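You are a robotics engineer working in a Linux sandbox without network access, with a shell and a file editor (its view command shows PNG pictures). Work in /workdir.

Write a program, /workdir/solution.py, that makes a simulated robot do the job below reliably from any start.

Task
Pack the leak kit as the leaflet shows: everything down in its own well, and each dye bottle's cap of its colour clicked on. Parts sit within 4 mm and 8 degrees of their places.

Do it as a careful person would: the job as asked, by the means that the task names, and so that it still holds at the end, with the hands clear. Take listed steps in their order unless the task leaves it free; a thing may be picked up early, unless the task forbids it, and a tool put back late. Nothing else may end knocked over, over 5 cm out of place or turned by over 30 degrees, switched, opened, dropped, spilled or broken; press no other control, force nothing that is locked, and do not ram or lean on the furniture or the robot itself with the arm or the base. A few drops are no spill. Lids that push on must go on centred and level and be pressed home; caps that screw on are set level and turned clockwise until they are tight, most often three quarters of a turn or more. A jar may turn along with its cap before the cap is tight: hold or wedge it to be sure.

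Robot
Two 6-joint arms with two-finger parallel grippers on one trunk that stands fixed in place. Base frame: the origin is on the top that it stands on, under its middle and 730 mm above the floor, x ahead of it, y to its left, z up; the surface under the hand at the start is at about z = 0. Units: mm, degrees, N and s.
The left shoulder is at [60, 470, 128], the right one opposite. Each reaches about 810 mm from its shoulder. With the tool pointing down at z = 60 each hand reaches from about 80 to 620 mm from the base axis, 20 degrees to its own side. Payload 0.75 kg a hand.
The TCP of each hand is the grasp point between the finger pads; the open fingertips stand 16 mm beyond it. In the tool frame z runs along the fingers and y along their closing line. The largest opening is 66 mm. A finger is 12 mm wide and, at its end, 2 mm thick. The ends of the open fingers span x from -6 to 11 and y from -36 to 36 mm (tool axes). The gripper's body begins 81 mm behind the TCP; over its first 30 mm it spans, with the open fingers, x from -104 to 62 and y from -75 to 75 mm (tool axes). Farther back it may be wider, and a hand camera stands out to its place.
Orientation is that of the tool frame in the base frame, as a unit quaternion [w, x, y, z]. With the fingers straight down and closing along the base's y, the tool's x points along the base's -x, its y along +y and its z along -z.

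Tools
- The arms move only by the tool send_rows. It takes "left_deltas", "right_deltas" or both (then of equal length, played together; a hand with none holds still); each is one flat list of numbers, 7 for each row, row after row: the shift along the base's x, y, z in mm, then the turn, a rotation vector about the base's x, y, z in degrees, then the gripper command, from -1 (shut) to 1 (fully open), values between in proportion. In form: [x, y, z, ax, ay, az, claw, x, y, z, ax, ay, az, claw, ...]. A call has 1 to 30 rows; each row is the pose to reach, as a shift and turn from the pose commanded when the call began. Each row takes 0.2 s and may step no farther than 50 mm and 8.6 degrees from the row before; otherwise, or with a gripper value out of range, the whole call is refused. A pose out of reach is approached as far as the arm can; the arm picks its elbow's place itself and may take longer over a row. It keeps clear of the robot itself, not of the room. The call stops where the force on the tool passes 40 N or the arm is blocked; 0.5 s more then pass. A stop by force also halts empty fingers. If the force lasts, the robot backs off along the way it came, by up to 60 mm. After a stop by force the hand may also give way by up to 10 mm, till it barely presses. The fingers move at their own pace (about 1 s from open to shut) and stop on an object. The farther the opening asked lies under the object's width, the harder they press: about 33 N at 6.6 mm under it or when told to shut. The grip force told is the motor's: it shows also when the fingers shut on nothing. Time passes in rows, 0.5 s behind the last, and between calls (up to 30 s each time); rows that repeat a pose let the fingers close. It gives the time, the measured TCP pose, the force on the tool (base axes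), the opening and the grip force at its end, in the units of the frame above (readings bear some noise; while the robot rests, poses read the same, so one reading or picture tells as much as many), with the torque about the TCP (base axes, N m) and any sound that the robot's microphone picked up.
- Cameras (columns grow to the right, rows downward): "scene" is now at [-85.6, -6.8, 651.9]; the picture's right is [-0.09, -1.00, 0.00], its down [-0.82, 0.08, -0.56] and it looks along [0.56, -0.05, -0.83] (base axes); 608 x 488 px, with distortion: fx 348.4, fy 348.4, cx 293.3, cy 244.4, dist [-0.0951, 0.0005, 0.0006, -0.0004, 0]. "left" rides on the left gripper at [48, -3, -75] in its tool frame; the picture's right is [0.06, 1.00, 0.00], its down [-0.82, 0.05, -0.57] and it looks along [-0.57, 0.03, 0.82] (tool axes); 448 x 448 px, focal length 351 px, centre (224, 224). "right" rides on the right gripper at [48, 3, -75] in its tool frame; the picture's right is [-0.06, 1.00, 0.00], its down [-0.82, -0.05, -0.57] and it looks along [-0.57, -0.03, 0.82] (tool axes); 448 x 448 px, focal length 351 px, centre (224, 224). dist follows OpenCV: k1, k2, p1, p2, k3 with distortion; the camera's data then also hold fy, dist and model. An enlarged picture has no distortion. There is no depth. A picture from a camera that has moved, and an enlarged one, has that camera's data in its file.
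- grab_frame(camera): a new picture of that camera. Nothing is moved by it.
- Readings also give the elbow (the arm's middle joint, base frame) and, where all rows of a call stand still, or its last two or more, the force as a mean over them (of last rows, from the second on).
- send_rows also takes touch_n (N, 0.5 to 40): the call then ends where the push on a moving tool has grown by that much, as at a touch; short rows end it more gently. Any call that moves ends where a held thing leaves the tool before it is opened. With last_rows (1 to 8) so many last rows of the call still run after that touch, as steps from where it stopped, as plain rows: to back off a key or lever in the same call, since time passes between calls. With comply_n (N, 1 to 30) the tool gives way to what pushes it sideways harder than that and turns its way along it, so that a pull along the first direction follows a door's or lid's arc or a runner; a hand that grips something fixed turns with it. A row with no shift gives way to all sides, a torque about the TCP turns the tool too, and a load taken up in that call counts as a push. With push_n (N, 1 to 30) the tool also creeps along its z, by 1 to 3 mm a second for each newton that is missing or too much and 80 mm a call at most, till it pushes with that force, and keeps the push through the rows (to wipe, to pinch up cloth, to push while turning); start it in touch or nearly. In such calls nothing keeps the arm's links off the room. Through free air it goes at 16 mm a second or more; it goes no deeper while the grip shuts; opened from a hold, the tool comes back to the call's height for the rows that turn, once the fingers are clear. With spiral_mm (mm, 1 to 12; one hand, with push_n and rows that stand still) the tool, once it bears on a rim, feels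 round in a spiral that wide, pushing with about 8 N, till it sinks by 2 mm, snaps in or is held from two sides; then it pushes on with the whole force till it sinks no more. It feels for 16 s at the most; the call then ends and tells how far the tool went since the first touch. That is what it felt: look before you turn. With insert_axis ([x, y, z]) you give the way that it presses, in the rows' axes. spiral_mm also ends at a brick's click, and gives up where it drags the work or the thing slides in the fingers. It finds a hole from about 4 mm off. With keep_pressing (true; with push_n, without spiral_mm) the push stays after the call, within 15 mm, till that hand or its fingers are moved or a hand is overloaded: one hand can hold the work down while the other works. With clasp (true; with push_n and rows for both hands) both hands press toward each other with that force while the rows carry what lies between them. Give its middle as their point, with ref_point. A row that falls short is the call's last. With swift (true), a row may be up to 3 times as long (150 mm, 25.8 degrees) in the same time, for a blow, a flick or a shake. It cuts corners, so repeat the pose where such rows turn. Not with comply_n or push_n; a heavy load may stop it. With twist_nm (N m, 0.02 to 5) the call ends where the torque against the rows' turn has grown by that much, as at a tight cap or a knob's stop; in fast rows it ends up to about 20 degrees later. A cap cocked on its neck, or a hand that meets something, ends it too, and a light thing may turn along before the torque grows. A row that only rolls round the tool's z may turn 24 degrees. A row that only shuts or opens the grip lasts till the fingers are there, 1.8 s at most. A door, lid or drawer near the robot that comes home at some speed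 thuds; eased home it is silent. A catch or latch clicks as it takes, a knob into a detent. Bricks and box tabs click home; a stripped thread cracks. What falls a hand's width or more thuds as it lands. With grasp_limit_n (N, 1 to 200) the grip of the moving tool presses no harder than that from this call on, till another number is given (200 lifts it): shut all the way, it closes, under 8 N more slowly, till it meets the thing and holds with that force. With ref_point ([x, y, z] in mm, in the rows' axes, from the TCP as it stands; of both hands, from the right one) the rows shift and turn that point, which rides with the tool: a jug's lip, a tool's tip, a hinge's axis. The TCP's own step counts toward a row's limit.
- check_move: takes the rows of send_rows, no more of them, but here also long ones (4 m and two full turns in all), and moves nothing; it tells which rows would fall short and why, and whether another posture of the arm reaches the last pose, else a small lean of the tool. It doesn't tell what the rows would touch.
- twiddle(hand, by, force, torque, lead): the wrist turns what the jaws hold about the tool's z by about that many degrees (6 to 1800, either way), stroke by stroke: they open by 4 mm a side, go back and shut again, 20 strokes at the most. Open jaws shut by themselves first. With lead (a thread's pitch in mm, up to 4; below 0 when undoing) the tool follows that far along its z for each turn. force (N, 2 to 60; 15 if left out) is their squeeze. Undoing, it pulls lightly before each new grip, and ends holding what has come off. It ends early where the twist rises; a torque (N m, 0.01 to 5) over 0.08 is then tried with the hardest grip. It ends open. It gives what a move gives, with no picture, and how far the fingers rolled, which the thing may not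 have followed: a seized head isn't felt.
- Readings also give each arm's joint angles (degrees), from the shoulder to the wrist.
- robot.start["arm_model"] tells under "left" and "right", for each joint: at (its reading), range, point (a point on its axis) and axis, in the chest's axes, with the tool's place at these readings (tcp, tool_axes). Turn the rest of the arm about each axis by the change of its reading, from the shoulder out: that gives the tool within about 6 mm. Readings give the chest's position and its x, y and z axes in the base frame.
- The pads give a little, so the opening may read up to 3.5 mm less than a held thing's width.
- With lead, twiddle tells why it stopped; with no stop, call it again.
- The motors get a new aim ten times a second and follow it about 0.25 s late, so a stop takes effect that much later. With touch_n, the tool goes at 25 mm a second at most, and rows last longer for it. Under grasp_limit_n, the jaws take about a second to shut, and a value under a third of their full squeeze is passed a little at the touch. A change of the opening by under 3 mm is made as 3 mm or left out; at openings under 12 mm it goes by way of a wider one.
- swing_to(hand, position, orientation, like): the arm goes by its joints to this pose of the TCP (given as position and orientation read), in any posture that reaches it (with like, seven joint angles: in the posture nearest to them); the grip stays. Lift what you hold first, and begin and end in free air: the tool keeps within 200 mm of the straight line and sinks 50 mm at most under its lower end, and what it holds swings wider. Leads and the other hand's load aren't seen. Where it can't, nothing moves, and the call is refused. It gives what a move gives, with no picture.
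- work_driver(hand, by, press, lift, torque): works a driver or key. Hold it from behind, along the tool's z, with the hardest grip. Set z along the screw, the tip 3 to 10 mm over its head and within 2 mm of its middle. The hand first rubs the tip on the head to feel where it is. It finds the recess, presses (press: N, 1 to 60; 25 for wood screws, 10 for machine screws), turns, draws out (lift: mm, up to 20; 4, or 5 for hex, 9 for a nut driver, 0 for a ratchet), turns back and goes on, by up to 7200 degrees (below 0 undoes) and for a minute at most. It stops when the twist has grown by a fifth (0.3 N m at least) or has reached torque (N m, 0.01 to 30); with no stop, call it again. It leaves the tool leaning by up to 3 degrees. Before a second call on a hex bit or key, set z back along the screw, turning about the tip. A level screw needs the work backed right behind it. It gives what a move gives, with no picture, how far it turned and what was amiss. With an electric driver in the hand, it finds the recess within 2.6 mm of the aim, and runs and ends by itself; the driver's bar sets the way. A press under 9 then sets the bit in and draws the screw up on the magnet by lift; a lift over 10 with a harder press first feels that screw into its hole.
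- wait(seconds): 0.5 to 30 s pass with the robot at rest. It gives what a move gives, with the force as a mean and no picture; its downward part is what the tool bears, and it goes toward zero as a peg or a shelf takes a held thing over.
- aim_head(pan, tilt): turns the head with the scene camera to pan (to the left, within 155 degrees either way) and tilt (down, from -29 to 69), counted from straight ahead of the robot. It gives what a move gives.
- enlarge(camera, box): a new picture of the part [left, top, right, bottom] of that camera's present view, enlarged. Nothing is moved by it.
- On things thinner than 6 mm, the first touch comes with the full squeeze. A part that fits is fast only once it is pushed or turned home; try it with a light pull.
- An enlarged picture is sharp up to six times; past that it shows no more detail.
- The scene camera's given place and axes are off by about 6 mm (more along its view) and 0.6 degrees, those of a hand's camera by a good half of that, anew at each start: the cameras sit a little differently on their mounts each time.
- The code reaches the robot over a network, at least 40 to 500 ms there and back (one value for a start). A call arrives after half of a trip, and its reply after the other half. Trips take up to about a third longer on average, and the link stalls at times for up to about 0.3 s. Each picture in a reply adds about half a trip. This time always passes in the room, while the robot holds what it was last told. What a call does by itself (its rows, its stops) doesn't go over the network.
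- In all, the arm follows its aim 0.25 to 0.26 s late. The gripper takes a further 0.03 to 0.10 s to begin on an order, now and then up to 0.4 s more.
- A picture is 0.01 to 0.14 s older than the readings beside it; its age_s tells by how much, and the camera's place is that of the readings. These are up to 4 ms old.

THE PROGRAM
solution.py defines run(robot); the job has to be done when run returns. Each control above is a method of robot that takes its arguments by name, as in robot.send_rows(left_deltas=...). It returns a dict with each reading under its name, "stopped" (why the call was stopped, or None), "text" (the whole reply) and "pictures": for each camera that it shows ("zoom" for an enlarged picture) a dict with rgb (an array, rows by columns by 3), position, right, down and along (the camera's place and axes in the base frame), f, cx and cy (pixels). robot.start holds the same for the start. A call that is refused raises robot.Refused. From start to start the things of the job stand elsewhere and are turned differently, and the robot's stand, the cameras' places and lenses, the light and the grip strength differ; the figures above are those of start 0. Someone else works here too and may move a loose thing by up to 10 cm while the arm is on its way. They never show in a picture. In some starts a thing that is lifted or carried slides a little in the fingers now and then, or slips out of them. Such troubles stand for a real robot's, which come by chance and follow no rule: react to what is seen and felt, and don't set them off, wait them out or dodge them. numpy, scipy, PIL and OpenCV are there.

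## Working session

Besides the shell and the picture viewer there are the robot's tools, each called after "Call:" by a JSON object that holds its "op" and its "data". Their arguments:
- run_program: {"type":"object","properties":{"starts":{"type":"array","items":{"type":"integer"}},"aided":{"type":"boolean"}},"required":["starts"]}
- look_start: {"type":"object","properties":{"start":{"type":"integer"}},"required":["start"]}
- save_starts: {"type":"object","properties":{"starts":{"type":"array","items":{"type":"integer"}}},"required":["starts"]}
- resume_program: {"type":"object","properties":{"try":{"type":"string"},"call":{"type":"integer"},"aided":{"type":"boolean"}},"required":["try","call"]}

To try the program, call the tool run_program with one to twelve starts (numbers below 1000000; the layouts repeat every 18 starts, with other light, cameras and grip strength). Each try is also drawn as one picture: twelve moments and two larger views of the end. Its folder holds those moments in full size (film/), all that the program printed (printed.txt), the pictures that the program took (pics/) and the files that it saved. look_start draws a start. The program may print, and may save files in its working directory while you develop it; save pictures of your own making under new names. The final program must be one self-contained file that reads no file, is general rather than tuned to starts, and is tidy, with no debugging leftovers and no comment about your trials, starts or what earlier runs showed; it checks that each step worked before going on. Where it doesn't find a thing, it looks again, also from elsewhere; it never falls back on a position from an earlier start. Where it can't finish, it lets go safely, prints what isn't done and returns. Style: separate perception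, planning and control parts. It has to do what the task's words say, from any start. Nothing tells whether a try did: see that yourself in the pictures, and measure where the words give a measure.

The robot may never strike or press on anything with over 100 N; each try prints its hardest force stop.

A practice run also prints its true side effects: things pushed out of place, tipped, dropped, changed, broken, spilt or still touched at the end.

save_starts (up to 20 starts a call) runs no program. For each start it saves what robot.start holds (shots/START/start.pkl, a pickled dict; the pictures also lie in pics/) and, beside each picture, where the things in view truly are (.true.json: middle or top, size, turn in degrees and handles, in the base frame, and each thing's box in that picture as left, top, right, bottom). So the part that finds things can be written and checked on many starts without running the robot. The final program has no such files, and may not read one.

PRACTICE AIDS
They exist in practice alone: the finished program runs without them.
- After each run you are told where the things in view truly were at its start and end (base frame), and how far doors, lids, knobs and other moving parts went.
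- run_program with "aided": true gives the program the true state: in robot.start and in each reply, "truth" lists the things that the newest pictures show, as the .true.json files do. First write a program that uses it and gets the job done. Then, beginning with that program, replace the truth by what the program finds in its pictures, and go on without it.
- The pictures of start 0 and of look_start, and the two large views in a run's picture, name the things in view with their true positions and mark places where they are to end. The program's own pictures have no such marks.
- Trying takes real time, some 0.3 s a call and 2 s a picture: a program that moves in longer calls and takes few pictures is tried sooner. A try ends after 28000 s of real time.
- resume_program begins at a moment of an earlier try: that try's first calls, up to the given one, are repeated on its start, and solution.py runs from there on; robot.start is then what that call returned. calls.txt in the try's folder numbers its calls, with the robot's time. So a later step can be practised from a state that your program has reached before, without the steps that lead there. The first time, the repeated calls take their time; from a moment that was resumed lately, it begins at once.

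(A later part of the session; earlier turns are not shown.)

```bash
cd /workdir; cat src/a_geom.py src/b_solids.py src/c_kit.py
```

```text
from contextlib import suppress

import cv2
import numpy as np
from scipy.sparse.csgraph import dijkstra
from scipy.spatial.transform import Rotation

# ======================================================================================
# Geometry: poses are 4 x 4 matrices, lengths mm, angles degrees
# ======================================================================================

X, Y, Z = np.eye(3)
DOWN = np.diag([-1., 1, -1])


def rot(vector):
    return Rotation.from_rotvec(np.radians(np.asarray(vector, float))).as_matrix()


def about(axis, degrees):
    """Rotation matrices round one of the three axes, for an array of angles."""
    a = np.radians(degrees)
    i, j = (axis + 1) % 3, (axis + 2) % 3
    out = np.zeros(np.shape(a) + (3, 3))
    out[..., axis, axis] = 1
    out[..., i, i] = out[..., j, j] = np.cos(a)
    out[..., j, i], out[..., i, j] = np.sin(a), -np.sin(a)
    return out


def rotvec(matrix):
    return np.degrees(Rotation.from_matrix(matrix[..., :3, :3]).as_rotvec())


def pose(position=(0, 0, 0), turn=np.eye(3)):
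    position, turn = np.asarray(position, float), np.asarray(turn, float)
    out = np.zeros(np.broadcast_shapes(position.shape[:-1], turn.shape[:-2]) + (4, 4))
    out[..., :3, :3], out[..., :3, 3], out[..., 3, 3] = turn, position, 1
    return out


def inverse(T):
    back = np.swapaxes(T[..., :3, :3], -1, -2)
    return pose(-(back @ T[..., :3, 3:])[..., 0], back)


def apply(T, points):
    return np.asarray(points, float) @ np.swapaxes(T[..., :3, :3], -1, -2) + T[..., None, :3, 3]


def shifted(T, shift):
    return pose(T[..., :3, 3] + shift, T[..., :3, :3])


def turned(T, turn, about):
    """T turned about a point that is given in the same frame as T."""
    return pose(about + turn @ (T[:3, 3] - about), turn @ T[:3, :3])


def spin(axis, degrees):
    return pose(turn=about(axis, degrees))


def twist(six):
    return pose(six[:3], rot(six[3:]))


def difference(A, B):
    """The shift and the turn (rotation vector) from pose B to pose A."""
    return np.concatenate([A[..., :3, 3] - B[..., :3, 3], rotvec(A @ inverse(B))], -1)


def grid(xs, ys):
    return np.stack(np.meshgrid(xs, ys), -1).astype(float)


def unit(v):
    return v / (np.linalg.norm(v, axis=-1, keepdims=True) + 1e-12)


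def wrap(angle, period=360):
    return (angle + period / 2) % period - period / 2


def angle_between(a, b):
    return np.degrees(np.arccos(np.clip((unit(a) * unit(b)).sum(-1), -1, 1)))


def swing(a, b):
    """The least rotation that takes direction a to direction b."""
    return rot(unit(np.cross(a, b)) * angle_between(a, b))


def heading(v):
    return np.degrees(np.arctan2(v[1], v[0]))


# ======================================================================================
# Shapes: convex solids that can be hit by rays and that know their edges
# ======================================================================================

PAINTS = {
    'yellow': (200, 155, 35), 'floor': (185, 145, 38), 'rubber': (38, 33, 26), 'steel': (150, 141, 122),
    'brass': (165, 120, 42), 'white': (215, 203, 178), 'grey': (135, 131, 122), 'purple': (105, 72, 116),
    'zinc': (88, 84, 68), 'dial': (238, 230, 198), 'orange': (175, 80, 32), 'foam': (87, 82, 76),
    'wall': (36, 32, 25), 'mat': (145, 145, 122), 'table': (218, 176, 116), 'wood': (160, 125, 78),
    'stop': (100, 62, 34), 'card': (170, 160, 136), 'finger': (42, 38, 32), 'unknown': (177, 148, 106),
    'carton': (185, 172, 146),
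    'red': (185, 52, 40), 'red ring': (205, 90, 77), 'red bore': (55, 7, 4),
    'green': (70, 132, 40), 'green ring': (119, 195, 84), 'green bore': (15, 45, 6),
    'blue': (62, 96, 148), 'blue ring': (85, 122, 178), 'blue bore': (12, 24, 48)}
PAINT = {name: k for k, name in enumerate(PAINTS)}


def outline(corners, spacing, least=2):
    """Points along a closed polygon, with the direction of its sides."""
    points, ways = [], []
    for a, b in zip(corners, np.roll(corners, -1, 0)):
        n = max(least, int(np.linalg.norm(b - a) / spacing))
        points.append(a + (b - a) * (np.arange(n)[:, None] + .5) / n)
        ways.append(np.tile(unit(b - a), (n, 1)))
    return np.vstack(points), np.vstack(ways)


def circle(radius, z, spacing, centre=(0, 0)):
    a = np.linspace(0, 2 * np.pi, max(16, int(2 * np.pi * radius / spacing)), endpoint=False)
    points = np.c_[centre[0] + radius * np.cos(a), centre[1] + radius * np.sin(a), np.full(len(a), z)]
    return points, np.c_[-np.sin(a), np.cos(a), 0 * a]


def joined(curves):
    return tuple(np.vstack(column) for column in zip(*curves))


class Convex:
    """A convex solid: the space behind all of its planes."""

    def set_planes(self, normals, offsets, place, paint):
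        self.place, self.paint = place, PAINT[paint]
        self.normals = (normals @ place[:3, :3].T).astype(np.float32)
        self.offsets = (offsets + self.normals @ place[:3, 3]).astype(np.float32)

    def placed(self, curve):
        return apply(self.place, curve[0]), curve[1] @ self.place[:3, :3].T

    def hit(self, origin, rays):
        """How far each ray goes till it enters the solid (inf if it misses), and the paint met there."""
        rate = self.normals @ rays.T.astype(np.float32)
        rate[np.abs(rate) < 1e-9] = 1e-9
        t = (self.offsets - self.normals @ origin.astype(np.float32))[:, None] / rate
        enter, leave = np.where(rate < 0, t, -np.inf).max(0), np.where(rate > 0, t, np.inf).min(0)
        return np.where((enter < leave) & (enter > 0), enter, np.inf), self.paint

    def edges(self, eye):
        return self.creases

    def distance(self, points):
        """How far the points lie outside, never more than they truly do."""
        return (self.normals @ points.T - self.offsets[:, None]).max(0)


class Prism(Convex):
    """A solid between two convex polygons with corresponding corners."""

    def __init__(self, lower, upper, paint, place=np.eye(4), spacing=2.5):
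        lower, upper = np.array(lower, float), np.array(upper, float)
        sides = [np.array([lower[k - 1], lower[k], upper[k], upper[k - 1]]) for k in range(len(lower))]
        faces, middle = [lower, upper] + sides, np.vstack([lower, upper]).mean(0)
        normals = np.array([unit(np.cross(f - f.mean(0), np.roll(f, -1, 0) - f.mean(0)).sum(0)) for f in faces])
        centres = np.array([f.mean(0) for f in faces])
        normals *= np.sign(((centres - middle) * normals).sum(1))[:, None]
        self.set_planes(normals, (normals * centres).sum(1), place, paint)
        uprights = [[part[:len(part) // 2] for part in outline(np.array(ends), spacing)] for ends in zip(lower, upper)]
        self.creases = self.placed(joined([outline(lower, spacing), outline(upper, spacing)] + uprights))


def block(xs, ys, zs, paint, place=np.eye(4), spacing=2.5):
    ring = [(xs[0], ys[0]), (xs[1], ys[0]), (xs[1], ys[1]), (xs[0], ys[1])]
    return Prism([(*c, zs[0]) for c in ring], [(*c, zs[1]) for c in ring], paint, place, spacing)


class Pebble(Convex):
    """A block with rounded edges, round the origin of its place."""

    def __init__(self, half, radius, paint, place):
        self.core, self.radius = np.array(half) - radius, radius
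        normals = unit(np.delete(np.array(np.meshgrid(*[(-1., 0, 1)] * 3)).reshape(3, -1).T, 13, 0))
        self.set_planes(normals, np.abs(normals) @ self.core + radius, place, paint)
        self.creases = block(*np.outer(half, (-1, 1)), paint, place).creases

    def edges(self, eye):
        """The line where the surface turns away from the eye."""
        normals = circle(1, 0, 1)[0] @ swing(Z, (eye - self.place[:3, 3]) @ self.place[:3, :3]).T
        points, ways = outline(np.sign(normals) * self.core + self.radius * normals, 1.5, 1)
        return self.placed((points, ways))


class Cone(Convex):
    """A cylinder or cut-off cone round the z axis of its place."""

    def __init__(self, r0, z0, r1, z1, paint, place=np.eye(4), spacing=2.):
        self.r0, self.z0, self.z1, self.slope = r0, z0, z1, (r1 - r0) / (z1 - z0)
        a = np.linspace(0, 2 * np.pi, 24, endpoint=False)
        normals = np.vstack([np.c_[np.cos(a), np.sin(a), np.full(24, -self.slope)], -Z, Z])
        self.set_planes(normals, np.r_[np.full(24, r0 - self.slope * z0), -z0, z1], place, paint)
        self.creases = self.placed(joined([circle(r0, z0, spacing), circle(r1, z1, spacing)]))
        n = max(1, int((z1 - z0) / spacing))
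        self.levels = z0 + (z1 - z0) * (np.arange(n) + .5) / n

    def edges(self, eye):
        """The two rims, and the two lines where the side turns away from the eye."""
        eye = (eye - self.place[:3, 3]) @ self.place[:3, :3]
        cosine = (self.r0 + self.slope * (eye[2] - self.z0)) / (np.hypot(*eye[:2]) + 1e-9)
        if abs(cosine) >= 1:
            return self.creases
        curves, r = [self.creases], self.r0 + self.slope * (self.levels - self.z0)
        for a in np.arctan2(eye[1], eye[0]) + np.array([-1, 1]) * np.arccos(cosine):
            way = unit(np.array([self.slope * np.cos(a), self.slope * np.sin(a), 1]))
            curves.append(self.placed((np.c_[r * np.cos(a), r * np.sin(a), self.levels], np.tile(way, (len(r), 1)))))
        return joined(curves)

    def distance(self, points):
        x, y, z = ((points - self.place[:3, 3]) @ self.place[:3, :3]).T
        side = np.hypot(x, y) - self.r0 - self.slope * (np.clip(z, self.z0, self.z1) - self.z0)
        side, end = side / np.hypot(1, self.slope * (side > 0)), np.maximum(self.z0 - z, z - self.z1)
        return np.hypot(np.maximum(side, 0), np.maximum(end, 0)) + np.minimum(np.maximum(side, end), 0)


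class Cup(Cone):
    """A cylinder that is open at the end z1, with a floor at the given level."""

    def __init__(self, radius, z0, z1, paint, bore, level, floor, place=np.eye(4)):
        super().__init__(radius, z0, radius, z1, paint, place)
        self.bore, self.level, self.floor = bore, level, PAINT[floor]
        self.creases = joined([self.creases] + [self.placed(circle(bore, z, 2.)) for z in (z1, level)])

    def hit(self, origin, rays):
        t, paint = super().hit(origin, rays)
        origin, rays = (origin - self.place[:3, 3]) @ self.place[:3, :3], rays @ self.place[:3, :3]
        mouth, bottom = ((z - origin[2]) / np.minimum(rays[:, 2], -1e-9) for z in (self.z1, self.level))
        enters, lands = (np.linalg.norm(origin[:2] + s[:, None] * rays[:, :2], axis=1) < self.bore for s in (mouth, bottom))
        enters &= mouth > 0
        return np.where(enters, np.where(lands, bottom, (mouth + bottom) / 2), t), np.where(enters & lands, self.floor, paint)


class Squashed:
    """A solid that is pressed out of shape by an affine map."""

    def __init__(self, solid, warp):
        self.solid, self.warp, self.back = solid, warp, np.linalg.inv(warp)
        self.creases = self.warped(solid.creases)

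    def warped(self, curve):
        return apply(self.warp, curve[0]), curve[1] @ self.warp[:3, :3].T

    def edges(self, eye):
        return self.warped(self.solid.edges(apply(self.back, [eye])[0]))

    def hit(self, origin, rays):
        return self.solid.hit(apply(self.back, [origin])[0], rays @ self.back[:3, :3].T)


def lathe(profile, place=np.eye(4), spacing=2.):
    """A turned shape from (radius, height, paint) corners; the paint is that of the stretch below a corner."""
    return [Cone(a[0], a[1], b[0], b[1], b[2], place, spacing) for a, b in zip(profile, profile[1:]) if b[1] > a[1]]


class Well:
    """A round (size: radius) or square-cornered (size: half sides) cut in the foam."""

    def __init__(self, x, y, size, depth, ring=None):
        self.centre, self.size, self.depth, self.ring = np.array([x, y], float), np.array(size, float), depth, ring

    def holds(self, xy):
        if self.size.ndim:
            return (np.abs(xy - self.centre) < self.size).all(-1)
        return np.linalg.norm(xy - self.centre, axis=-1) < self.size

    def rim(self, z, spacing=3.):
        if not self.size.ndim:
            return circle(self.size, z, spacing, self.centre)
        corners = self.centre + self.size * np.array([(-1, -1), (1, -1), (1, 1), (-1, 1)])
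        return outline(np.c_[corners, np.full(4, z)], spacing)


class Foam:
    """The foam of the case, its top at z = 0, with its wells and the coloured rings round some of them."""

    def __init__(self, half, wells, ring):
        self.half, self.wells, self.ring = np.array(half), wells, ring
        curves = [well.rim(z) for well in wells for z in (0, -well.depth)]
        curves += [circle(r, 0, 3., well.centre) for well in wells if well.ring for r in ring]
        self.creases = joined(curves + [Well(0, 0, half, 0).rim(0, 6.)])

    def edges(self, eye):
        return self.creases

    def distance(self, points):
        return np.maximum(points[:, 2], (np.abs(points[:, :2]) - self.half).max(1))

    def hit(self, origin, rays):
        fall = np.minimum(rays[:, 2], -1e-9)

        def meet(z):
            t = (z - origin[2]) / fall
            return t, origin[:2] + t[:, None] * rays[:, :2]

        t, top = meet(0)
        met = (np.abs(top) < self.half).all(1) & (t > 0)
        level, paint = t.copy(), np.full(len(rays), PAINT['foam'])
        for depth in {well.depth for well in self.wells}:
            group = [well for well in self.wells if well.depth == depth]
            deep, low = meet(-depth)
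            opening = np.any([well.holds(top) for well in group], 0)
            paint[opening] = PAINT['wall']
            share = np.zeros(len(rays))
            inside = opening.copy()
            for s in np.linspace(0, 1, 7)[1:]:
                inside[inside] = np.any([well.holds((top + s * (low - top))[inside]) for well in group], 0)
                share[inside] = s
            paint[inside] = PAINT['floor']
            t[opening] += (share * (deep - level))[opening]
        for well in self.wells:
            if well.ring:
                r = np.linalg.norm(top - well.centre, axis=1)
                paint[(r > self.ring[0]) & (r < self.ring[1])] = PAINT[well.ring + ' ring']
        return np.where(met, t, np.inf), paint


class Shape:
    """Solids that move as one."""

    def __init__(self, solids):
        self.solids = solids
        points = np.vstack([solid.creases[0] for solid in solids])
        self.low, self.high = points.min(0), points.max(0)
        self.middle = (self.low + self.high) / 2
        self.corners = np.array(np.meshgrid(*zip(self.low, self.high))).reshape(3, -1).T
        self.reach = np.linalg.norm(points - self.middle, axis=1).max() + 1

    def edges(self, eye):
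        return joined([solid.edges(eye) for solid in self.solids])

    def distance(self, points, enough):
        """How far the points lie outside; beyond enough it is only known that they do."""
        gap = np.maximum(self.low - points, points - self.high).max(1)
        near = np.flatnonzero(gap < enough)
        if len(near):
            gap[near] = np.min([solid.distance(points[near]) for solid in self.solids], 0)
< truncated lines 350-413 >
....1, 45.3), 5.7)}
CRADLE_X, CRADLE_TOP, CRADLES = 172, 7, {'torch': (-140, 39, 12), 'long rod': (15, 49.5, 7), 'short rod': (170, 33, 7)}
FOAM = Foam((98.3, 155), list(WELLS.values()), (17.05, 21.25))


def case_shape():
    """The case, from the middle of its foam's top."""
    (a, b), wall, heights = FOAM.half, 3.9, (MAT_TOP - FOAM_TOP, 3.9)
    sides = [((a, a + wall), (-b - wall, b + wall)), ((-a, a), (b, b + wall))]
    return Shape([FOAM] + [block(xs, ys, heights, 'orange', spin(2, turn), 6) for xs, ys in sides for turn in (0, 180)])


def fixture_shapes():
    """The mat, the table, the stops round the case and the cradles of the rods and the torch, in the case's frame."""
    floor, mat = pose(-FOAM_TOP * Z), pose((MAT_TOP - FOAM_TOP) * Z)
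    stops = [((102.5, 112), (126, 156)), ((102.5, 112), (-156, -126)), ((-15, 15), (159, 169))]
    shapes = [Shape([block(*MAT_SPAN.T, (0, MAT_TOP), 'mat', floor, 8)]),
              Shape([block((-900, MAT_SPAN[1, 0]), (-900, 900), (-30, 0), 'table', floor, 200)]),
              Shape([block(xs, ys, (0, 9), 'stop', mat @ spin(2, turn)) for xs, ys in stops for turn in (0, 180)])]
    for y, span, r in CRADLES.values():
        pieces = [((-r - 4.5, r + 4.5), (0, CRADLE_TOP))] + [((x, x + 4), (CRADLE_TOP, r + 10)) for x in (r + .5, -r - 4.5)]
        shapes.append(Shape([block(xs, (-4, 4), zs, 'wood', mat @ pose([CRADLE_X, y + end, 0]))
                             for xs, zs in pieces for end in (-span, span)]))
    return shapes


def leaflet_shape():
    """The leaflet on its stand, from the middle of the stand's underside; it faces along x."""
    board = block((-4, 0), (-210, 210), (0, 300), 'white', pose([96, 0, 5]) @ spin(1, -30), 8)
    struts = [Prism(*[[(-84, y + d, 4), (90, y + d, 4), (-29, y + d, 213)] for d in (-2, 2)], 'card', spacing=8)
              for y in (-126, 126)]
    return Shape([block((-96.5, 96.5), (-210, 210), (0, 4), 'card', spacing=8), board] + struts)


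class Grasps:
    """Ways to hold a part: the tool's poses in the part's frame, the widths between the fingers, and their costs."""

    def __init__(self, poses, widths, costs):
        self.poses, self.widths, self.costs = poses, widths, costs
        self.openings, self.releases = (np.minimum(widths + spare, Gripper.FULL_OPENING) for spare in (11, 8))

    def __getitem__(self, index):
        return Grasps(self.poses[index], self.widths[index], self.costs[index])


def pinch(spot, width, azimuths, pitches, bites, cost=0., frame=np.eye(3)):
    """Grasps that close on a spot of a part: along the y axis of a frame turned by each azimuth round its z, the
    tool coming down that z and then pitched round the closing line; bite is how far the tips pass the spot."""
    azimuth, pitch, bite = (a.ravel() for a in np.meshgrid(azimuths, pitches, bites))
    poses = pose(spot, frame @ about(2, azimuth) @ about(1, pitch) @ DOWN) @ pose(np.outer(bite, Z) - Gripper.TIP)
    return poses, np.full(len(bite), float(width)), cost + .5 * (max(bites) - bite)


class Part:
    """A loose part, built round the z axis of its frame.

    rests: its poses on a level ground, so many of the first ones usual; steady: those that it may be set down in;
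    spins: the turns that change nothing about it; seat: its pose when packed, in the frame of the case or (a cap) of
    its bottle; depth: how far it goes in there; play: how far off it still goes in; drop: how far above its seat it
    may be let go, which is nothing for a tight fit; squeeze: the grip's force; homes: where it is kept; drab: whether
    its colours are common ones; capped: for a cap, the shape of its bottle with it on.
    """

    def __init__(self, name, solids, rests, spins, pinches, seat, depth, play, drop, squeeze, usual=1, homes=(),
                 drab=False, winged=False):
        self.name, self.shape, self.spins, self.pose, self.last = name, Shape(solids), spins, None, None
        self.seat, self.depth, self.play, self.drop, self.squeeze = seat, depth, play, drop, squeeze
        self.winged, self.tight, self.bottle, self.capped, self.clicked = winged, not drop, None, None, False
        rims = np.vstack([solid.creases[0] for solid in solids])
        self.skin = rims[np.unique(np.round(rims / 7), axis=0, return_index=True)[1]]
        self.middle = self.shape.middle * Z
        self.rests = [pose(turn=turn) @ pose(-self.middle) for turn in rests]
        self.rests = [shifted(rest, -apply(rest, rims)[:, 2].min() * Z) for rest in self.rests]
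        self.steady, self.usual, self.homes, self.drab, self.packed = {0}, usual, homes, drab, False
        self.grasps = self.fitting(Grasps(*(np.concatenate(column) for column in zip(*pinches))))

    def fitting(self, grasps):
        touching = apply(grasps.poses, Gripper.fingers(grasps.widths + 1))
        return grasps[self.shape.distance(touching.reshape(-1, 3), 1).reshape(len(touching), -1).min(1) > 0]

    def skewed_grasps(self):
        """The grasps, and the same turned a little about the fingertips."""
        skews = np.array([(x, 0, z) for x in pitches(20) for z in pitches(24, 12)], float)
        tip = pose(Gripper.TIP - 4 * Z)
        poses = self.grasps.poses[:, None] @ tip @ pose(turn=rot(skews)) @ inverse(tip)
        sizes = np.linalg.norm(skews, axis=1)
        widths = (self.grasps.widths[:, None] + 11 * np.sin(np.radians(sizes))) / np.cos(np.radians(sizes))
        grasps = Grasps(poses.reshape(-1, 4, 4), widths.ravel(), (self.grasps.costs[:, None] + sizes / 5).ravel())
        return self.fitting(grasps[grasps.widths < Gripper.FULL_OPENING - 6])

    def squashed(self, hold, share):
        """The shape when the fingers press it to a share of its width; hold is its pose in the tool frame."""
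        warp = inverse(hold) @ np.diag([1, share, 1, 1]) @ hold
        return Shape([Squashed(solid, warp) for solid in self.shape.solids])

    @property
    def round(self):
        return len(self.spins) > 2

    def headings(self, rest, step):
        """The turns about the vertical that make a difference to the part when it rests so."""
        upright = abs(rest[2, 2]) > .99
        return np.arange(0, 360 / len(self.spins) - 1 if upright else 360, step)

    def centre(self):
        return apply(self.pose, [self.middle])[0]

    def present_rest(self):
        return int(np.argmax([((rest @ self.spins)[:, 2, :3] @ self.pose[2, :3]).max() for rest in self.rests]))

    def nearest(self, T, like):
        """Of the poses that come to the same as T, the one nearest to another pose."""
        if self.round:
            return pose(T[:3, 3], swing(like[:3, 2], T[:3, 2]) @ like[:3, :3])
        return max(T @ self.spins, key=lambda same: np.trace(same[:3, :3].T @ like[:3, :3]))


UPRIGHT, LYING = np.eye(3), about(1, 90)
ROUND, HALF_TURN, NO_TURN = (spin(2, np.arange(0, 360, step)) for step in (15, 180, 360))
HALF_CIRCLE, CIRCLE = np.arange(0, 180, 15), np.arange(0, 360, 15)


def pitches(most, step=10):
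    return np.arange(-most, most + 1, step)


def seat_in(name, turn=np.eye(3), offset=(0, 0, 0)):
    well = WELLS[name]
    depth = well.depth + 2.1  # the cut goes on a little into the yellow layer
    return pose(np.r_[well.centre, -depth] + offset, turn), depth


def bung(name, radius, wing):
    plate = radius - 1.5
    solids = lathe([(plate - 4, 0, ''), (plate - 4, 2.4, 'rubber'), (plate, 2.4, ''), (plate, 5.7, 'yellow'),
                    (radius, 7.7, 'rubber'), (radius, 22, 'rubber'), (plate, 24, 'rubber'), (plate, 27.3, 'yellow'),
                    (8.5, 27.3, ''), (8.5, 41, 'yellow'), (4.95, 41, ''), (4.95, 50, 'steel')])
    solids.append(Pebble((wing, 4, 7.3), 2.5, 'yellow', pose(40.9 * Z)))
    pinches = [pinch(37 * Z, 17, [0], pitches(130), [6]),
               pinch(18 * Z, 2 * radius, HALF_CIRCLE, pitches(120, 15), [4], 2.5)]
    rests = [UPRIGHT] + [LYING @ about(2, roll) for roll in (0, 45, 90, 135)]
    return Part(name, solids, rests, HALF_TURN, pinches, *seat_in(name, about(2, 90)), 2.3, 0, 14, winged=True)


def bell():
    solids = lathe([(20, 0, ''), (23, 4.5, 'grey'), (23, 19.6, 'grey'), (8.9, 34.5, 'grey'), (7.9, 34.5, ''), (7.9, 52.3, 'brass')])
    pinches = [pinch(44 * Z, 15.9, [0], pitches(130), [7]), pinch(16 * Z, 46, [0], pitches(120), [4], 4)]
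    return Part('bell', solids, [UPRIGHT, LYING, about(1, 122)], ROUND, pinches, *seat_in('bell'), 2.3, 6, 25, drab=True)


def gauge():
    marks = [(-135, -3, 18, .5, 22)] + [(-135 - 54 * k, 17.5, 21.5, .38, 21.4) for k in range(1, 6)]
    solids = lathe([(22, 0, ''), (22, 4, 'zinc'), (24.7, 4, ''), (24.7, 20, 'zinc')])
    solids += [Cup(25.75, 20, 25.2, 'zinc', 23.15, 21.3, 'dial'), block((20, 38), (-6.55, 6.55), (3.7, 16.8), 'brass'),
               Cone(6.1, 38, 6.1, 49.5, 'brass', pose(10.3 * Z, LYING))]
    solids += [block((r0, r1), (-half, half), (21.3, top), 'rubber', spin(2, turn), 1.5) for turn, r0, r1, half, top in marks]
    pinches = [pinch(19.5 * Z, 51.2, np.r_[pitches(45, 15), 180 + pitches(45, 15)], pitches(120), [5.5])]
    rests = [UPRIGHT, about(0, 90), about(0, -90), about(1, -90), about(0, 180)]
    return Part('gauge', solids, rests, NO_TURN, pinches, *seat_in('gauge', about(2, 90)), 1.5, 6, 30, drab=True)


def pack():
    pinches = [pinch(27 * Z, 28, [90], pitches(130), [9]), pinch(27 * Z, 42, [0], pitches(130), [9], .5)]
    solids = [block((-13.85, 13.85), (-20.7, 20.7), zs, paint) for zs, paint in (((0, 35.9), 'carton'), ((35.9, 36), 'white'))]
    return Part('pack', solids, [UPRIGHT, LYING, about(0, 90)], HALF_TURN, pinches, *seat_in('pack', about(2, 90)), 1, 6, 7, drab=True)


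def stick(name, profile, squeeze):
    """A rod or the torch."""
    radius, half = max(p[0] for p in profile), profile[-1][1]
    pinches = [pinch(off * Z, 2 * radius, [0], np.r_[90 + pitches(70), -90 + pitches(70)], [4, 7], abs(off) / 8)
               for off in half * np.array([-.4, -.2, 0, .2, .4])]
    along, cradle = about(0, -90), (CRADLE_X, CRADLES[name][0], MAT_TOP - FOAM_TOP + CRADLE_TOP + radius)
    return Part(name, lathe(profile), [LYING], ROUND, pinches, *seat_in(name, along, radius * Z), 1.2, 9, squeeze,
                homes=[pose(cradle, along)])


def rod(name, half):
    ends = [-half, -.715 * half - 5.85, -.715 * half + 5.85, .715 * half - 5.85, .715 * half + 5.85, half]
    return stick(name, [(7.05, z, 'steel' if k % 2 else 'brass') for k, z in enumerate(ends)], 30)


def bottle(colour):
    solids = lathe([(12.7, 0, ''), (14.2, 1.6, colour), (14.2, 26, colour), (14.2, 46.3, 'white'), (14.2, 51, colour),
                    (8.3, 57.4, colour), (4.95, 57.4, ''), (4.95, 70.5, 'white'), (2.6, 72.3, 'white')])
    pinches = [pinch(40 * Z, 28.2, [0], pitches(140), [9])]
    return Part(colour + ' bottle', solids, [UPRIGHT, LYING], ROUND, pinches, *seat_in(colour + ' bottle'), 1.8, 6, 15, usual=2)


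def cap(colour, its_bottle):
    def solids(place):
        return lathe([(9.7, 2, ''), (9.7, 21.5, colour), (7.2, 24, colour)], place) + [
            Cup(9.7, -2, 0, colour, 6, -1.9, colour + ' bore', place @ spin(0, 180))]
    pinches = [pinch(13 * Z, 19.4, [0], pitches(170), [4, 6.5]), pinch(12 * Z, 24, [0], [0], [4, 6.5], 2, about(0, 90)),
               pinch(12 * Z, 24, [0], [0], [4, 6.5], 2, about(0, -90))]
    part = Part(colour + ' cap', solids(np.eye(4)), [LYING, UPRIGHT, about(0, 180)], ROUND, pinches, pose(56.1 * Z), 16, 1.8, 0, 30)
    part.bottle, part.capped, part.steady = its_bottle, Shape(its_bottle.shape.solids + solids(part.seat)), {0, 1}
    return part


def kit():
    """The parts, in the order of the leaflet's steps."""
    bottles = {colour: bottle(colour) for colour in ('blue', 'red', 'green')}
    torch = stick('torch', [(10.7, -52, ''), (11.95, -50.7, 'purple'), (11.95, 50.7, 'purple'), (10.7, 52, 'purple')], 25)
    return [bung('widest bung', 26, 18.75), bung('wide bung', 21, 18.75), bung('narrow bung', 17, 18.75),
            bung('narrowest bung', 13.5, 15.3), pack(), gauge(), bell(), rod('long rod', 66), rod('short rod', 44), torch,
            *bottles.values(), *(cap(colour, its_bottle) for colour, its_bottle in bottles.items())]


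class World:
    """Where everything is believed to be."""

    def __init__(self):
        self.parts = kit()
        self.case_shape, self.fixtures, self.leaflet_shape = case_shape(), fixture_shapes(), leaflet_shape()
        self.case = self.leaflet = None

    def bodies(self, *left_out):
        """The shapes with their poses."""
        fixed = [(shape, self.case) for shape in [self.case_shape] + self.fixtures] + [(self.leaflet_shape, self.leaflet)]
        return [(shape, T) for shape, T in fixed + [(part.shape, part.pose) for part in self.parts]
                if T is not None and not any(shape is other for other in left_out)]

    def level(self, xy):
        """The height of the foam, the mat or the table at these places."""
        local = (np.asarray(xy) - self.case[:2, 3]) @ self.case[:2, :2]
        on_mat = ((local > MAT_SPAN[0]) & (local < MAT_SPAN[1])).all(-1)
        return np.where((np.abs(local) < FOAM.half + 4).all(-1), FOAM_TOP, MAT_TOP * on_mat)

    def seat(self, part):
        return (part.bottle.pose if part.bottle else self.case) @ part.seat

    def offset(self, part):
        """The shift of a part's middle from its seat, and its turn."""
        return difference(part.pose @ pose(part.middle), part.nearest(self.seat(part), part.pose) @ pose(part.middle))

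    def near_seat(self, part, sideways, height, angle):
        offset = self.offset(part)
        return np.linalg.norm(offset[:2]) < sideways and offset[2] < height and np.linalg.norm(offset[3:]) < angle

    def settle(self, part):
        """Notes whether a part is packed. A cap that is clicked on is from then on one with its bottle."""
        part.packed = part.clicked if part.bottle else self.near_seat(part, 3, 2.7, 6)
        if part.packed and part.bottle:
            part.bottle.shape = part.capped
            self.parts.remove(part)

    def lodged(self, part):
        """Whether a tight part is so far in that it had better be pressed on than pulled out."""
        placed = part.bottle is None or part.bottle.pose is not None
        return part.tight and placed and self.near_seat(part, 5, part.depth - 6, 25)

    def lose(self, part):
        part.last, part.pose, part.packed = part.pose, None, False

    def missing(self):
        return [part for part in self.parts if part.pose is None]

    def ground(self, everywhere):
        """A fine grid of the places where a part may be: round the case, or also in it and far off."""
        local = grid(range(-330 if everywhere else -230, 234, 4), range(-560, 561, 4)).reshape(-1, 2)
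        places = apply(self.case, np.insert(local[everywhere | (np.abs(local) > FOAM.half + 10).any(1)], 2, 0, 1))
        places[:, 2] = self.level(places[:, :2])
        return places[(np.abs(apply(inverse(self.leaflet), places)[:, :2]) > self.leaflet_shape.high[:2] + 3).any(1)]
```

```bash
cd /workdir; tail -n 22 src/b_solids.py; head -n 52 src/c_kit.py
```

```text
        """How far the points lie outside; beyond enough it is only known that they do."""
        gap = np.maximum(self.low - points, points - self.high).max(1)
        near = np.flatnonzero(gap < enough)
        if len(near):
            gap[near] = np.min([solid.distance(points[near]) for solid in self.solids], 0)
        return gap


def cast(bodies, origin, rays):
    """For each ray the distance to the first of the (shape, pose) bodies that it meets, the paint, and which body."""
    depth = np.full(len(rays), np.inf)
    paint, which = np.full(len(rays), PAINT['unknown']), np.full(len(rays), -1)
    for k, (shape, T) in enumerate(bodies):
        start, ways = (origin - T[:3, 3]) @ T[:3, :3], rays @ T[:3, :3]
        to_middle = shape.middle - start
        near = np.flatnonzero(to_middle @ to_middle - (ways @ to_middle) ** 2 < shape.reach ** 2)
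        for solid in shape.solids if len(near) else ():
            t, met = solid.hit(start, ways[near])
            first = t < depth[near]
            index = near[first]
            depth[index], paint[index], which[index] = t[first], met[first] if np.ndim(met) else met, k
    return depth, paint, which


# ======================================================================================
# The kit: the gripper, the case with its wells, the parts and the ways to hold them
# ======================================================================================

class Gripper:
    """The gripper's build, in the tool frame."""

    FULL_OPENING = 66.
    TIP = np.array([2.5, 0, 15.5])
    SECTIONS = np.array([  # a finger at a level z: from x to x, and its inner and outer face beyond half the opening
        [15.5, -3, 8.5, 0, 2], [9, -5, 10.3, .6, 5], [1, -8, 12.3, 1.3, 9], [-9, -12, 15, 2.2, 13.5],
        [-20, -16, 18, 3.2, 18.5], [-32, -20, 22, 4.3, 24], [-46, -26, 28, 5.5, 29], [-62, -23, 25, 6, 30]])
    BALLS = np.array(  # rail, cameras, motor and wrist as (x, y, z, radius with a margin)
        [[x, y, z, 8] for x in (-18, 20) for y in np.linspace(-72, 72, 7) for z in (-81, -97)]
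        + [[52, 0, -84, 18], [-12, 0, -118, 32], [0, 0, -160, 44], [0, 0, -200, 48]]
        + [[x, y, z, 20] for x, z in ((-76, -122), (-100, -113)) for y in (-9, 9)], float)

    @classmethod
    def fingers(cls, opening):
        """Points on the fingers' edges, for one opening or an array of them."""
        z, x0, x1, inner, outer = cls.SECTIONS.T
        one = np.vstack([np.c_[x, y, z] for x in (x0, x1) for y in (inner, outer)] + [np.c_[(x0 + x1) / 2, outer, z]])
        one = one + np.multiply.outer(np.asarray(opening) / 2, Y)[..., None, :]
        return np.concatenate([one, one * (1, -1, 1)], -2)

    @classmethod
    def shape(cls, opening):
        """What the fingers may hide from a camera."""
        def ring(section, side):
            z, x0, x1, inner, outer = section + [.7, -1.2, 1.2, -.4, 1.5]
            return [(x, side * (opening / 2 + y), z) for x, y in ((x0, inner), (x1, inner), (x1, outer), (x0, outer))]
        levels = cls.SECTIONS[[0, 5, 6, 7]]
        return Shape([Prism(ring(a, side), ring(b, side), 'finger', spacing=30)
                      for side in (1, -1) for a, b in zip(levels, levels[1:])])


FOAM_TOP, MAT_TOP = 42., 12.
MAT_SPAN = np.array([[-128., -420], [232, 420]])
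WELLS = {
    'widest bung': Well(-61.5, -117, 27, 16), 'wide bung': Well(-61.5, -51, 22, 16), 'narrow bung': Well(-61.5, 5, 18, 16),
    'narrowest bung': Well(-61.5, 53, 14.5, 16), 'bell': Well(-61.5, 115, 24, 14),
    'green bottle': Well(3.5, -125, 15, 20, 'green'), 'red bottle': Well(3.5, -75, 15, 20, 'red'),
    'blue bottle': Well(3.5, -25, 15, 20, 'blue'), 'gauge': Well(3.5, 33, 27, 13), 'stem': Well(3.5, 65.4, (8.4, 20), 13),
    'pack': Well(3.5, 123, (22, 15), 15.6), 'torch': Well(63.5, -85, (13.1, 53.6), 10.7),
    'long rod': Well(50.5, 70, (8.1, 67.3), 5.7), 'short rod': Well(80.5, 70, (8.1, 45.3), 5.7)}
CRADLE_X, CRADLE_TOP, CRADLES = 172, 7, {'torch': (-140, 39, 12), 'long rod': (15, 49.5, 7), 'short rod': (170, 33, 7)}
FOAM = Foam((98.3, 155), list(WELLS.values()), (17.05, 21.25))


def case_shape():
```

```bash
cd /workdir; cat src/d_vision.py
```

```text
# ======================================================================================
# Perception: pictures, and fitting shapes to their edges
# ======================================================================================

def tones(rgb):
    """Colours as (red against green, yellow against blue, brightness), all blind to the light's strength."""
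    log = np.log(np.asarray(rgb, np.float32) + 20)
    return log @ np.array([[.9, .45, .2], [-.9, .45, .2], [0, -.9, .2]], np.float32)


PAINT_TONES = tones(list(PAINTS.values()))
PALE, SHINY = (np.isin(list(PAINTS), names) for names in (['white', 'card', 'carton', 'unknown'], ['steel', 'grey', 'zinc']))


class View:
    """A picture without distortion, and the pose of its camera (x right, y down, z along the view)."""

    def __init__(self, picture, place=None):
        self.rgb, self.f = picture['rgb'], picture['f']
        self.centre = np.array([picture['cx'], picture['cy']]) - .5
        self.size = np.array(self.rgb.shape[1::-1])
        if place is None:
            axes = np.array([picture[k] for k in ('right', 'down', 'along')]).T
            place = pose(picture['position'], Rotation.from_matrix(axes).as_matrix())
        self.place = place
        self.smooth = cv2.GaussianBlur(self.rgb.astype(np.float32), (0, 0), .7)
        self.tones = np.dstack([tones(self.smooth), np.clip((self.smooth[..., 1] - 215) / 25, 0, 1)])  # the last is glare

    @property
    def eye(self):
        return self.place[:3, 3]

    def project(self, points):
        local = (np.asarray(points, float) - self.eye) @ self.place[:3, :3]
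        return local[..., :2] / np.maximum(local[..., 2:], 1e-3) * self.f + self.centre

    def rays(self, pixels):
        flat = (np.asarray(pixels, float) - self.centre) / self.f
        return unit(np.concatenate([flat, np.ones_like(flat[..., :1])], -1)) @ self.place[:3, :3].T

    def off_centre(self, points):
        return np.abs(self.project(points) / self.size - .5).max(-1)

    def shows(self, pixels, margin=3):
        return ((pixels > margin) & (pixels < self.size - 1 - margin)).all(-1)


def sample(image, pixels):
    pixels = pixels.astype(np.float32)
    return cv2.remap(image, pixels[..., 0], pixels[..., 1], cv2.INTER_LINEAR, borderMode=cv2.BORDER_REPLICATE)


class Contour:
    """The edges of a shape that should show in a view, each with the change of tone expected across it."""

    def __init__(self, view, shape, T, around, most=700):
        self.view = view
        points, ways = shape.edges((view.eye - T[:3, 3]) @ T[:3, :3])
        keep = np.flatnonzero(view.shows(view.project(apply(T, points))))
        keep = keep[::len(keep) // (2 * most) + 1]
        self.points, self.ways = points[keep], ways[keep]
        pixels, normals, scale = self.project(T)
        step = normals * np.maximum(.45 * scale, 1.1)[:, None]
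        depth, paint, which = (a.reshape(2, -1) for a in cast(
            [(shape, T)] + around, view.eye, view.rays(np.vstack([pixels - step, pixels + step]))))
        beyond = depth - np.linalg.norm(apply(T, self.points) - view.eye, axis=1)
        slack = 4 + 5 * np.maximum(.45, 1.1 / scale)
        seen = ((np.abs(beyond) < slack) & (which == 0)).any(0) & ((beyond > -slack) | (which == 0)).all(0)
        change = PAINT_TONES[paint[1]] - PAINT_TONES[paint[0]]
        seen &= (paint != PAINT['finger']).all(0)
        faint = (paint == PAINT['yellow']).all(0) & (np.ptp(np.minimum(beyond, 99), axis=0) > 6)
        alike = (np.linalg.norm(change[:, :2], axis=1) < .35) & (paint[0] != paint[1])
        fickle = faint | alike & (SHINY[paint].any(0) | PALE[paint].any(0) & (np.abs(change[:, 2]) < .33))
        seen &= fickle | (np.linalg.norm(change, axis=1) > .12)
        self.points, self.ways, self.change = self.points[seen], self.ways[seen], change[seen]
        self.fickle, self.faint = fickle[seen], faint[seen]

    def project(self, T):
        """Where the edge points fall, the edges' normals there, and pixels per mm."""
        world = apply(T, self.points)
        pixels = self.view.project(world)
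        along = unit(self.view.project(world + .1 * self.ways @ T[:3, :3].T) - pixels)
        return pixels, along[:, ::-1] * (1, -1), self.view.f / np.linalg.norm(world - self.view.eye, axis=1)

    def strength(self, pixels, normals, offsets):
        """How well the picture's change of tone matches the expected one, at these offsets across each edge."""
        line = pixels[:, None] + normals[:, None] * offsets[:, None]
        along, across = 1.2 * normals[:, None, ::-1] * (1, -1), 1.2 * normals[:, None]
        sides = [sum(sample(self.view.tones, line + k * along + side * across) for k in (-1, 1)) / 2 for side in (1, -1)]
        change, glare = (sides[0] - sides[1])[..., :3], np.maximum(*sides)[..., 3]
        expected = np.linalg.norm(self.change, axis=1)[:, None]
        match, size = np.maximum((change * self.change[:, None]).sum(-1) / (expected + 1e-6), 0), np.linalg.norm(change, axis=-1)
        foreseen = match ** 3 / (size ** 2 + 1e-6) / (.15 + .3 * expected)
        return np.where(self.fickle[:, None], size / .2, np.maximum(foreseen, glare * np.minimum(size / .2, .5)))

    def excused(self, T):
        """Which edges may well not show: the faint ones, and those with glare on both sides."""
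        pixels, normals, _ = self.project(T)
        glare = sample(self.view.tones, pixels[:, None] + normals[:, None] * np.array([[-3], [3]]))[..., 3]
        return self.faint | (glare.min(1) > .7)

    def search(self, T, reach):
        """The picture's edge next to each expected one: where it lies, and how far it can be trusted."""
        pixels, normals, scale = self.project(T)
        span = float(np.clip(reach * np.median(scale), 2.5, 70))
        offsets = np.linspace(-span, span, 2 * int(min(span, 30) + 1) + 1)
        strength = self.strength(pixels, normals, offsets)
        peak = (strength[:, 1:-1] >= strength[:, :-2]) & (strength[:, 1:-1] >= strength[:, 2:])
        liking = np.sqrt(strength[:, 1:-1]) * peak * np.exp(-(offsets[1:-1] / span) ** 2 * .7)
        best, rows = liking.argmax(1) + 1, np.arange(len(pixels))
        found = pixels + normals * offsets[best][:, None]
        close = np.linspace(-2.5, 2.5, 11)
        for _ in range(2):
            colours = sample(self.view.smooth, found[:, None] + normals[:, None] * close[:, None])
            rise = np.maximum((np.diff(colours, axis=1) * (colours[:, -2] - colours[:, 1])[:, None]).sum(-1), 0) ** 2
            found = found + normals * (rise @ (close[1:] - .25) / (rise.sum(1) + 1e-6))[:, None]
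        return found, np.clip((strength[rows, best] - .08) / .3, 0, 1) * peak.any(1) * self.view.shows(found)

    def slopes(self, T, pivot):
        """By how many mm each edge moves across itself with a shift (mm) and a turn (degrees) about pivot."""
        _, normals, scale = self.project(T)
        world = apply(T, self.points)
        local = (world - self.view.eye) @ self.view.place[:3, :3]
        slope = np.c_[normals, -(normals * local[:, :2]).sum(1) / local[:, 2]] * self.view.f / local[:, 2:]
        slope = slope @ self.view.place[:3, :3].T / scale[:, None]
        return np.c_[slope, np.radians(np.cross(world - pivot, slope))]

    def errors(self, T, found):
        """Distances (mm) to the found edges, and pixels per mm."""
        pixels, normals, scale = self.project(T)
        return ((found - pixels) * normals).sum(1) / scale, scale

    def ballot(self, T, pivot, reach):
        """A function that tells, for many small moves, how many edges then fall within some slack of the picture's."""
        pixels, normals, scale = self.project(T)
        half = int(np.clip(1.5 * reach * np.median(scale) / 1.3, 5, 70))
        table = np.minimum(self.strength(pixels, normals, 1.3 * np.arange(-half, half + 1)) / .5, 1).astype(np.float32)
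        table, rows = np.pad(table, ((0, 0), (1, 1))), np.arange(len(table))
        slopes = (self.slopes(T, pivot) * scale[:, None] / 1.3).T.astype(np.float32)

        def count(moves, slack):
            span = 2 * int(slack * np.median(scale) / 1.3) + 1
            soft = cv2.blur(cv2.dilate(table, np.ones((1, span), np.uint8)), (span + 2, 1))
            return soft[rows, np.clip(moves.astype(np.float32) @ slopes + half + 1.5, 0, 2 * half + 2).astype(np.int32)].sum(1)
        return count


class Fit:
    """A shape's pose, fitted to the edges in some views.

    spread is the doubt about the guess: three shifts (mm) and three turns (degrees) in the axes of the views' frame,
    or their covariance. quality is the share of the expected edges that the pictures bear out.
    """

    SCATTER = np.random.default_rng(0).normal(size=(900, 6)) * (np.arange(900) > 0)[:, None]

    def __init__(self, views, shape, guess, around, spread, reach=4., pivot=None, most=700):
        self.views, self.shape, self.around, self.pivot = views, shape, around, shape.middle if pivot is None else pivot
        self.pose, self.quality, self.count, self.expected = guess, 0., 0, 0
        covariance = np.diag(np.square(spread, dtype=float)) if np.ndim(spread) == 1 else spread
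        self.information = np.linalg.inv(covariance)
        if reach > 2 and self.trace(160):
            self.vote(covariance, reach)
        self.refine(guess, self.information, [r for r in (4.5, 3) if r < reach / 2.5] + [2, 1.3, .8, .6], most)

    def centre(self):
        return apply(self.pose, [self.pivot])[0]

    def move(self, step):
        self.pose = shifted(turned(self.pose, rot(step[3:]), self.centre()), step[:3])

    def trace(self, most):
        self.contours = [c for c in (Contour(v, self.shape, self.pose, self.around, most) for v in self.views) if len(c.points)]
        return sum(len(c.points) for c in self.contours) >= 12

    def vote(self, covariance, reach):
        """Tries many moves, ever closer round the best ones, and takes the one that the most edges agree with."""
        ballots = [c.ballot(self.pose, self.centre(), reach) for c in self.contours]
        slopes = np.vstack([c.slopes(self.pose, self.centre()) for c in self.contours])
        scatter = self.SCATTER @ np.linalg.cholesky(covariance).T
        scatter *= min(1, .6 * reach / (scatter @ slopes.T).std())
        moves = scatter
        for shrink in (.45, .2, .08):
            votes = sum(count(moves, shrink * reach / 3) for count in ballots) / len(slopes)
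            votes -= .012 * ((moves @ self.information) * moves).sum(1)
            best = moves[np.argsort(-votes)[:10]]
            moves = np.resize(best, scatter.shape) + shrink * scatter
        self.move(best[0])

    def refine(self, guess, prior, reaches, most):
        """Least squares on the nearest edges, looking ever less far for them."""
        for k, reach in enumerate(reaches):
            if k % 2 == 0 and not self.trace(most):
                return
            found, trust = zip(*[c.search(self.pose, reach) for c in self.contours])
            trust = np.concatenate(trust)
            slope = np.vstack([c.slopes(self.pose, self.centre()) for c in self.contours])
            for _ in range(3):
                error, scale = np.hstack([c.errors(self.pose, at) for c, at in zip(self.contours, found)])
                width = np.maximum(.3 * reach, .6 / scale)
                weight = trust / (1 + (error / width) ** 2) ** 2 / (3 * width) ** 2
                self.information = prior + (slope.T * weight) @ slope
                strayed = np.r_[self.centre() - apply(guess, [self.pivot])[0], rotvec(self.pose @ inverse(guess))]
                self.move(np.linalg.solve(self.information, (slope.T * weight) @ error - prior @ strayed))
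        self.good = (trust > .25) & (np.abs(error) < np.maximum(.45, 1.2 / scale))
        self.count = int(self.good.sum())
        self.expected = int((self.good | ~np.concatenate([c.excused(self.pose) for c in self.contours])).sum())
        self.quality = self.count / max(self.expected, 12)

    @property
    def merit(self):
        return 2 * self.count - self.expected
```

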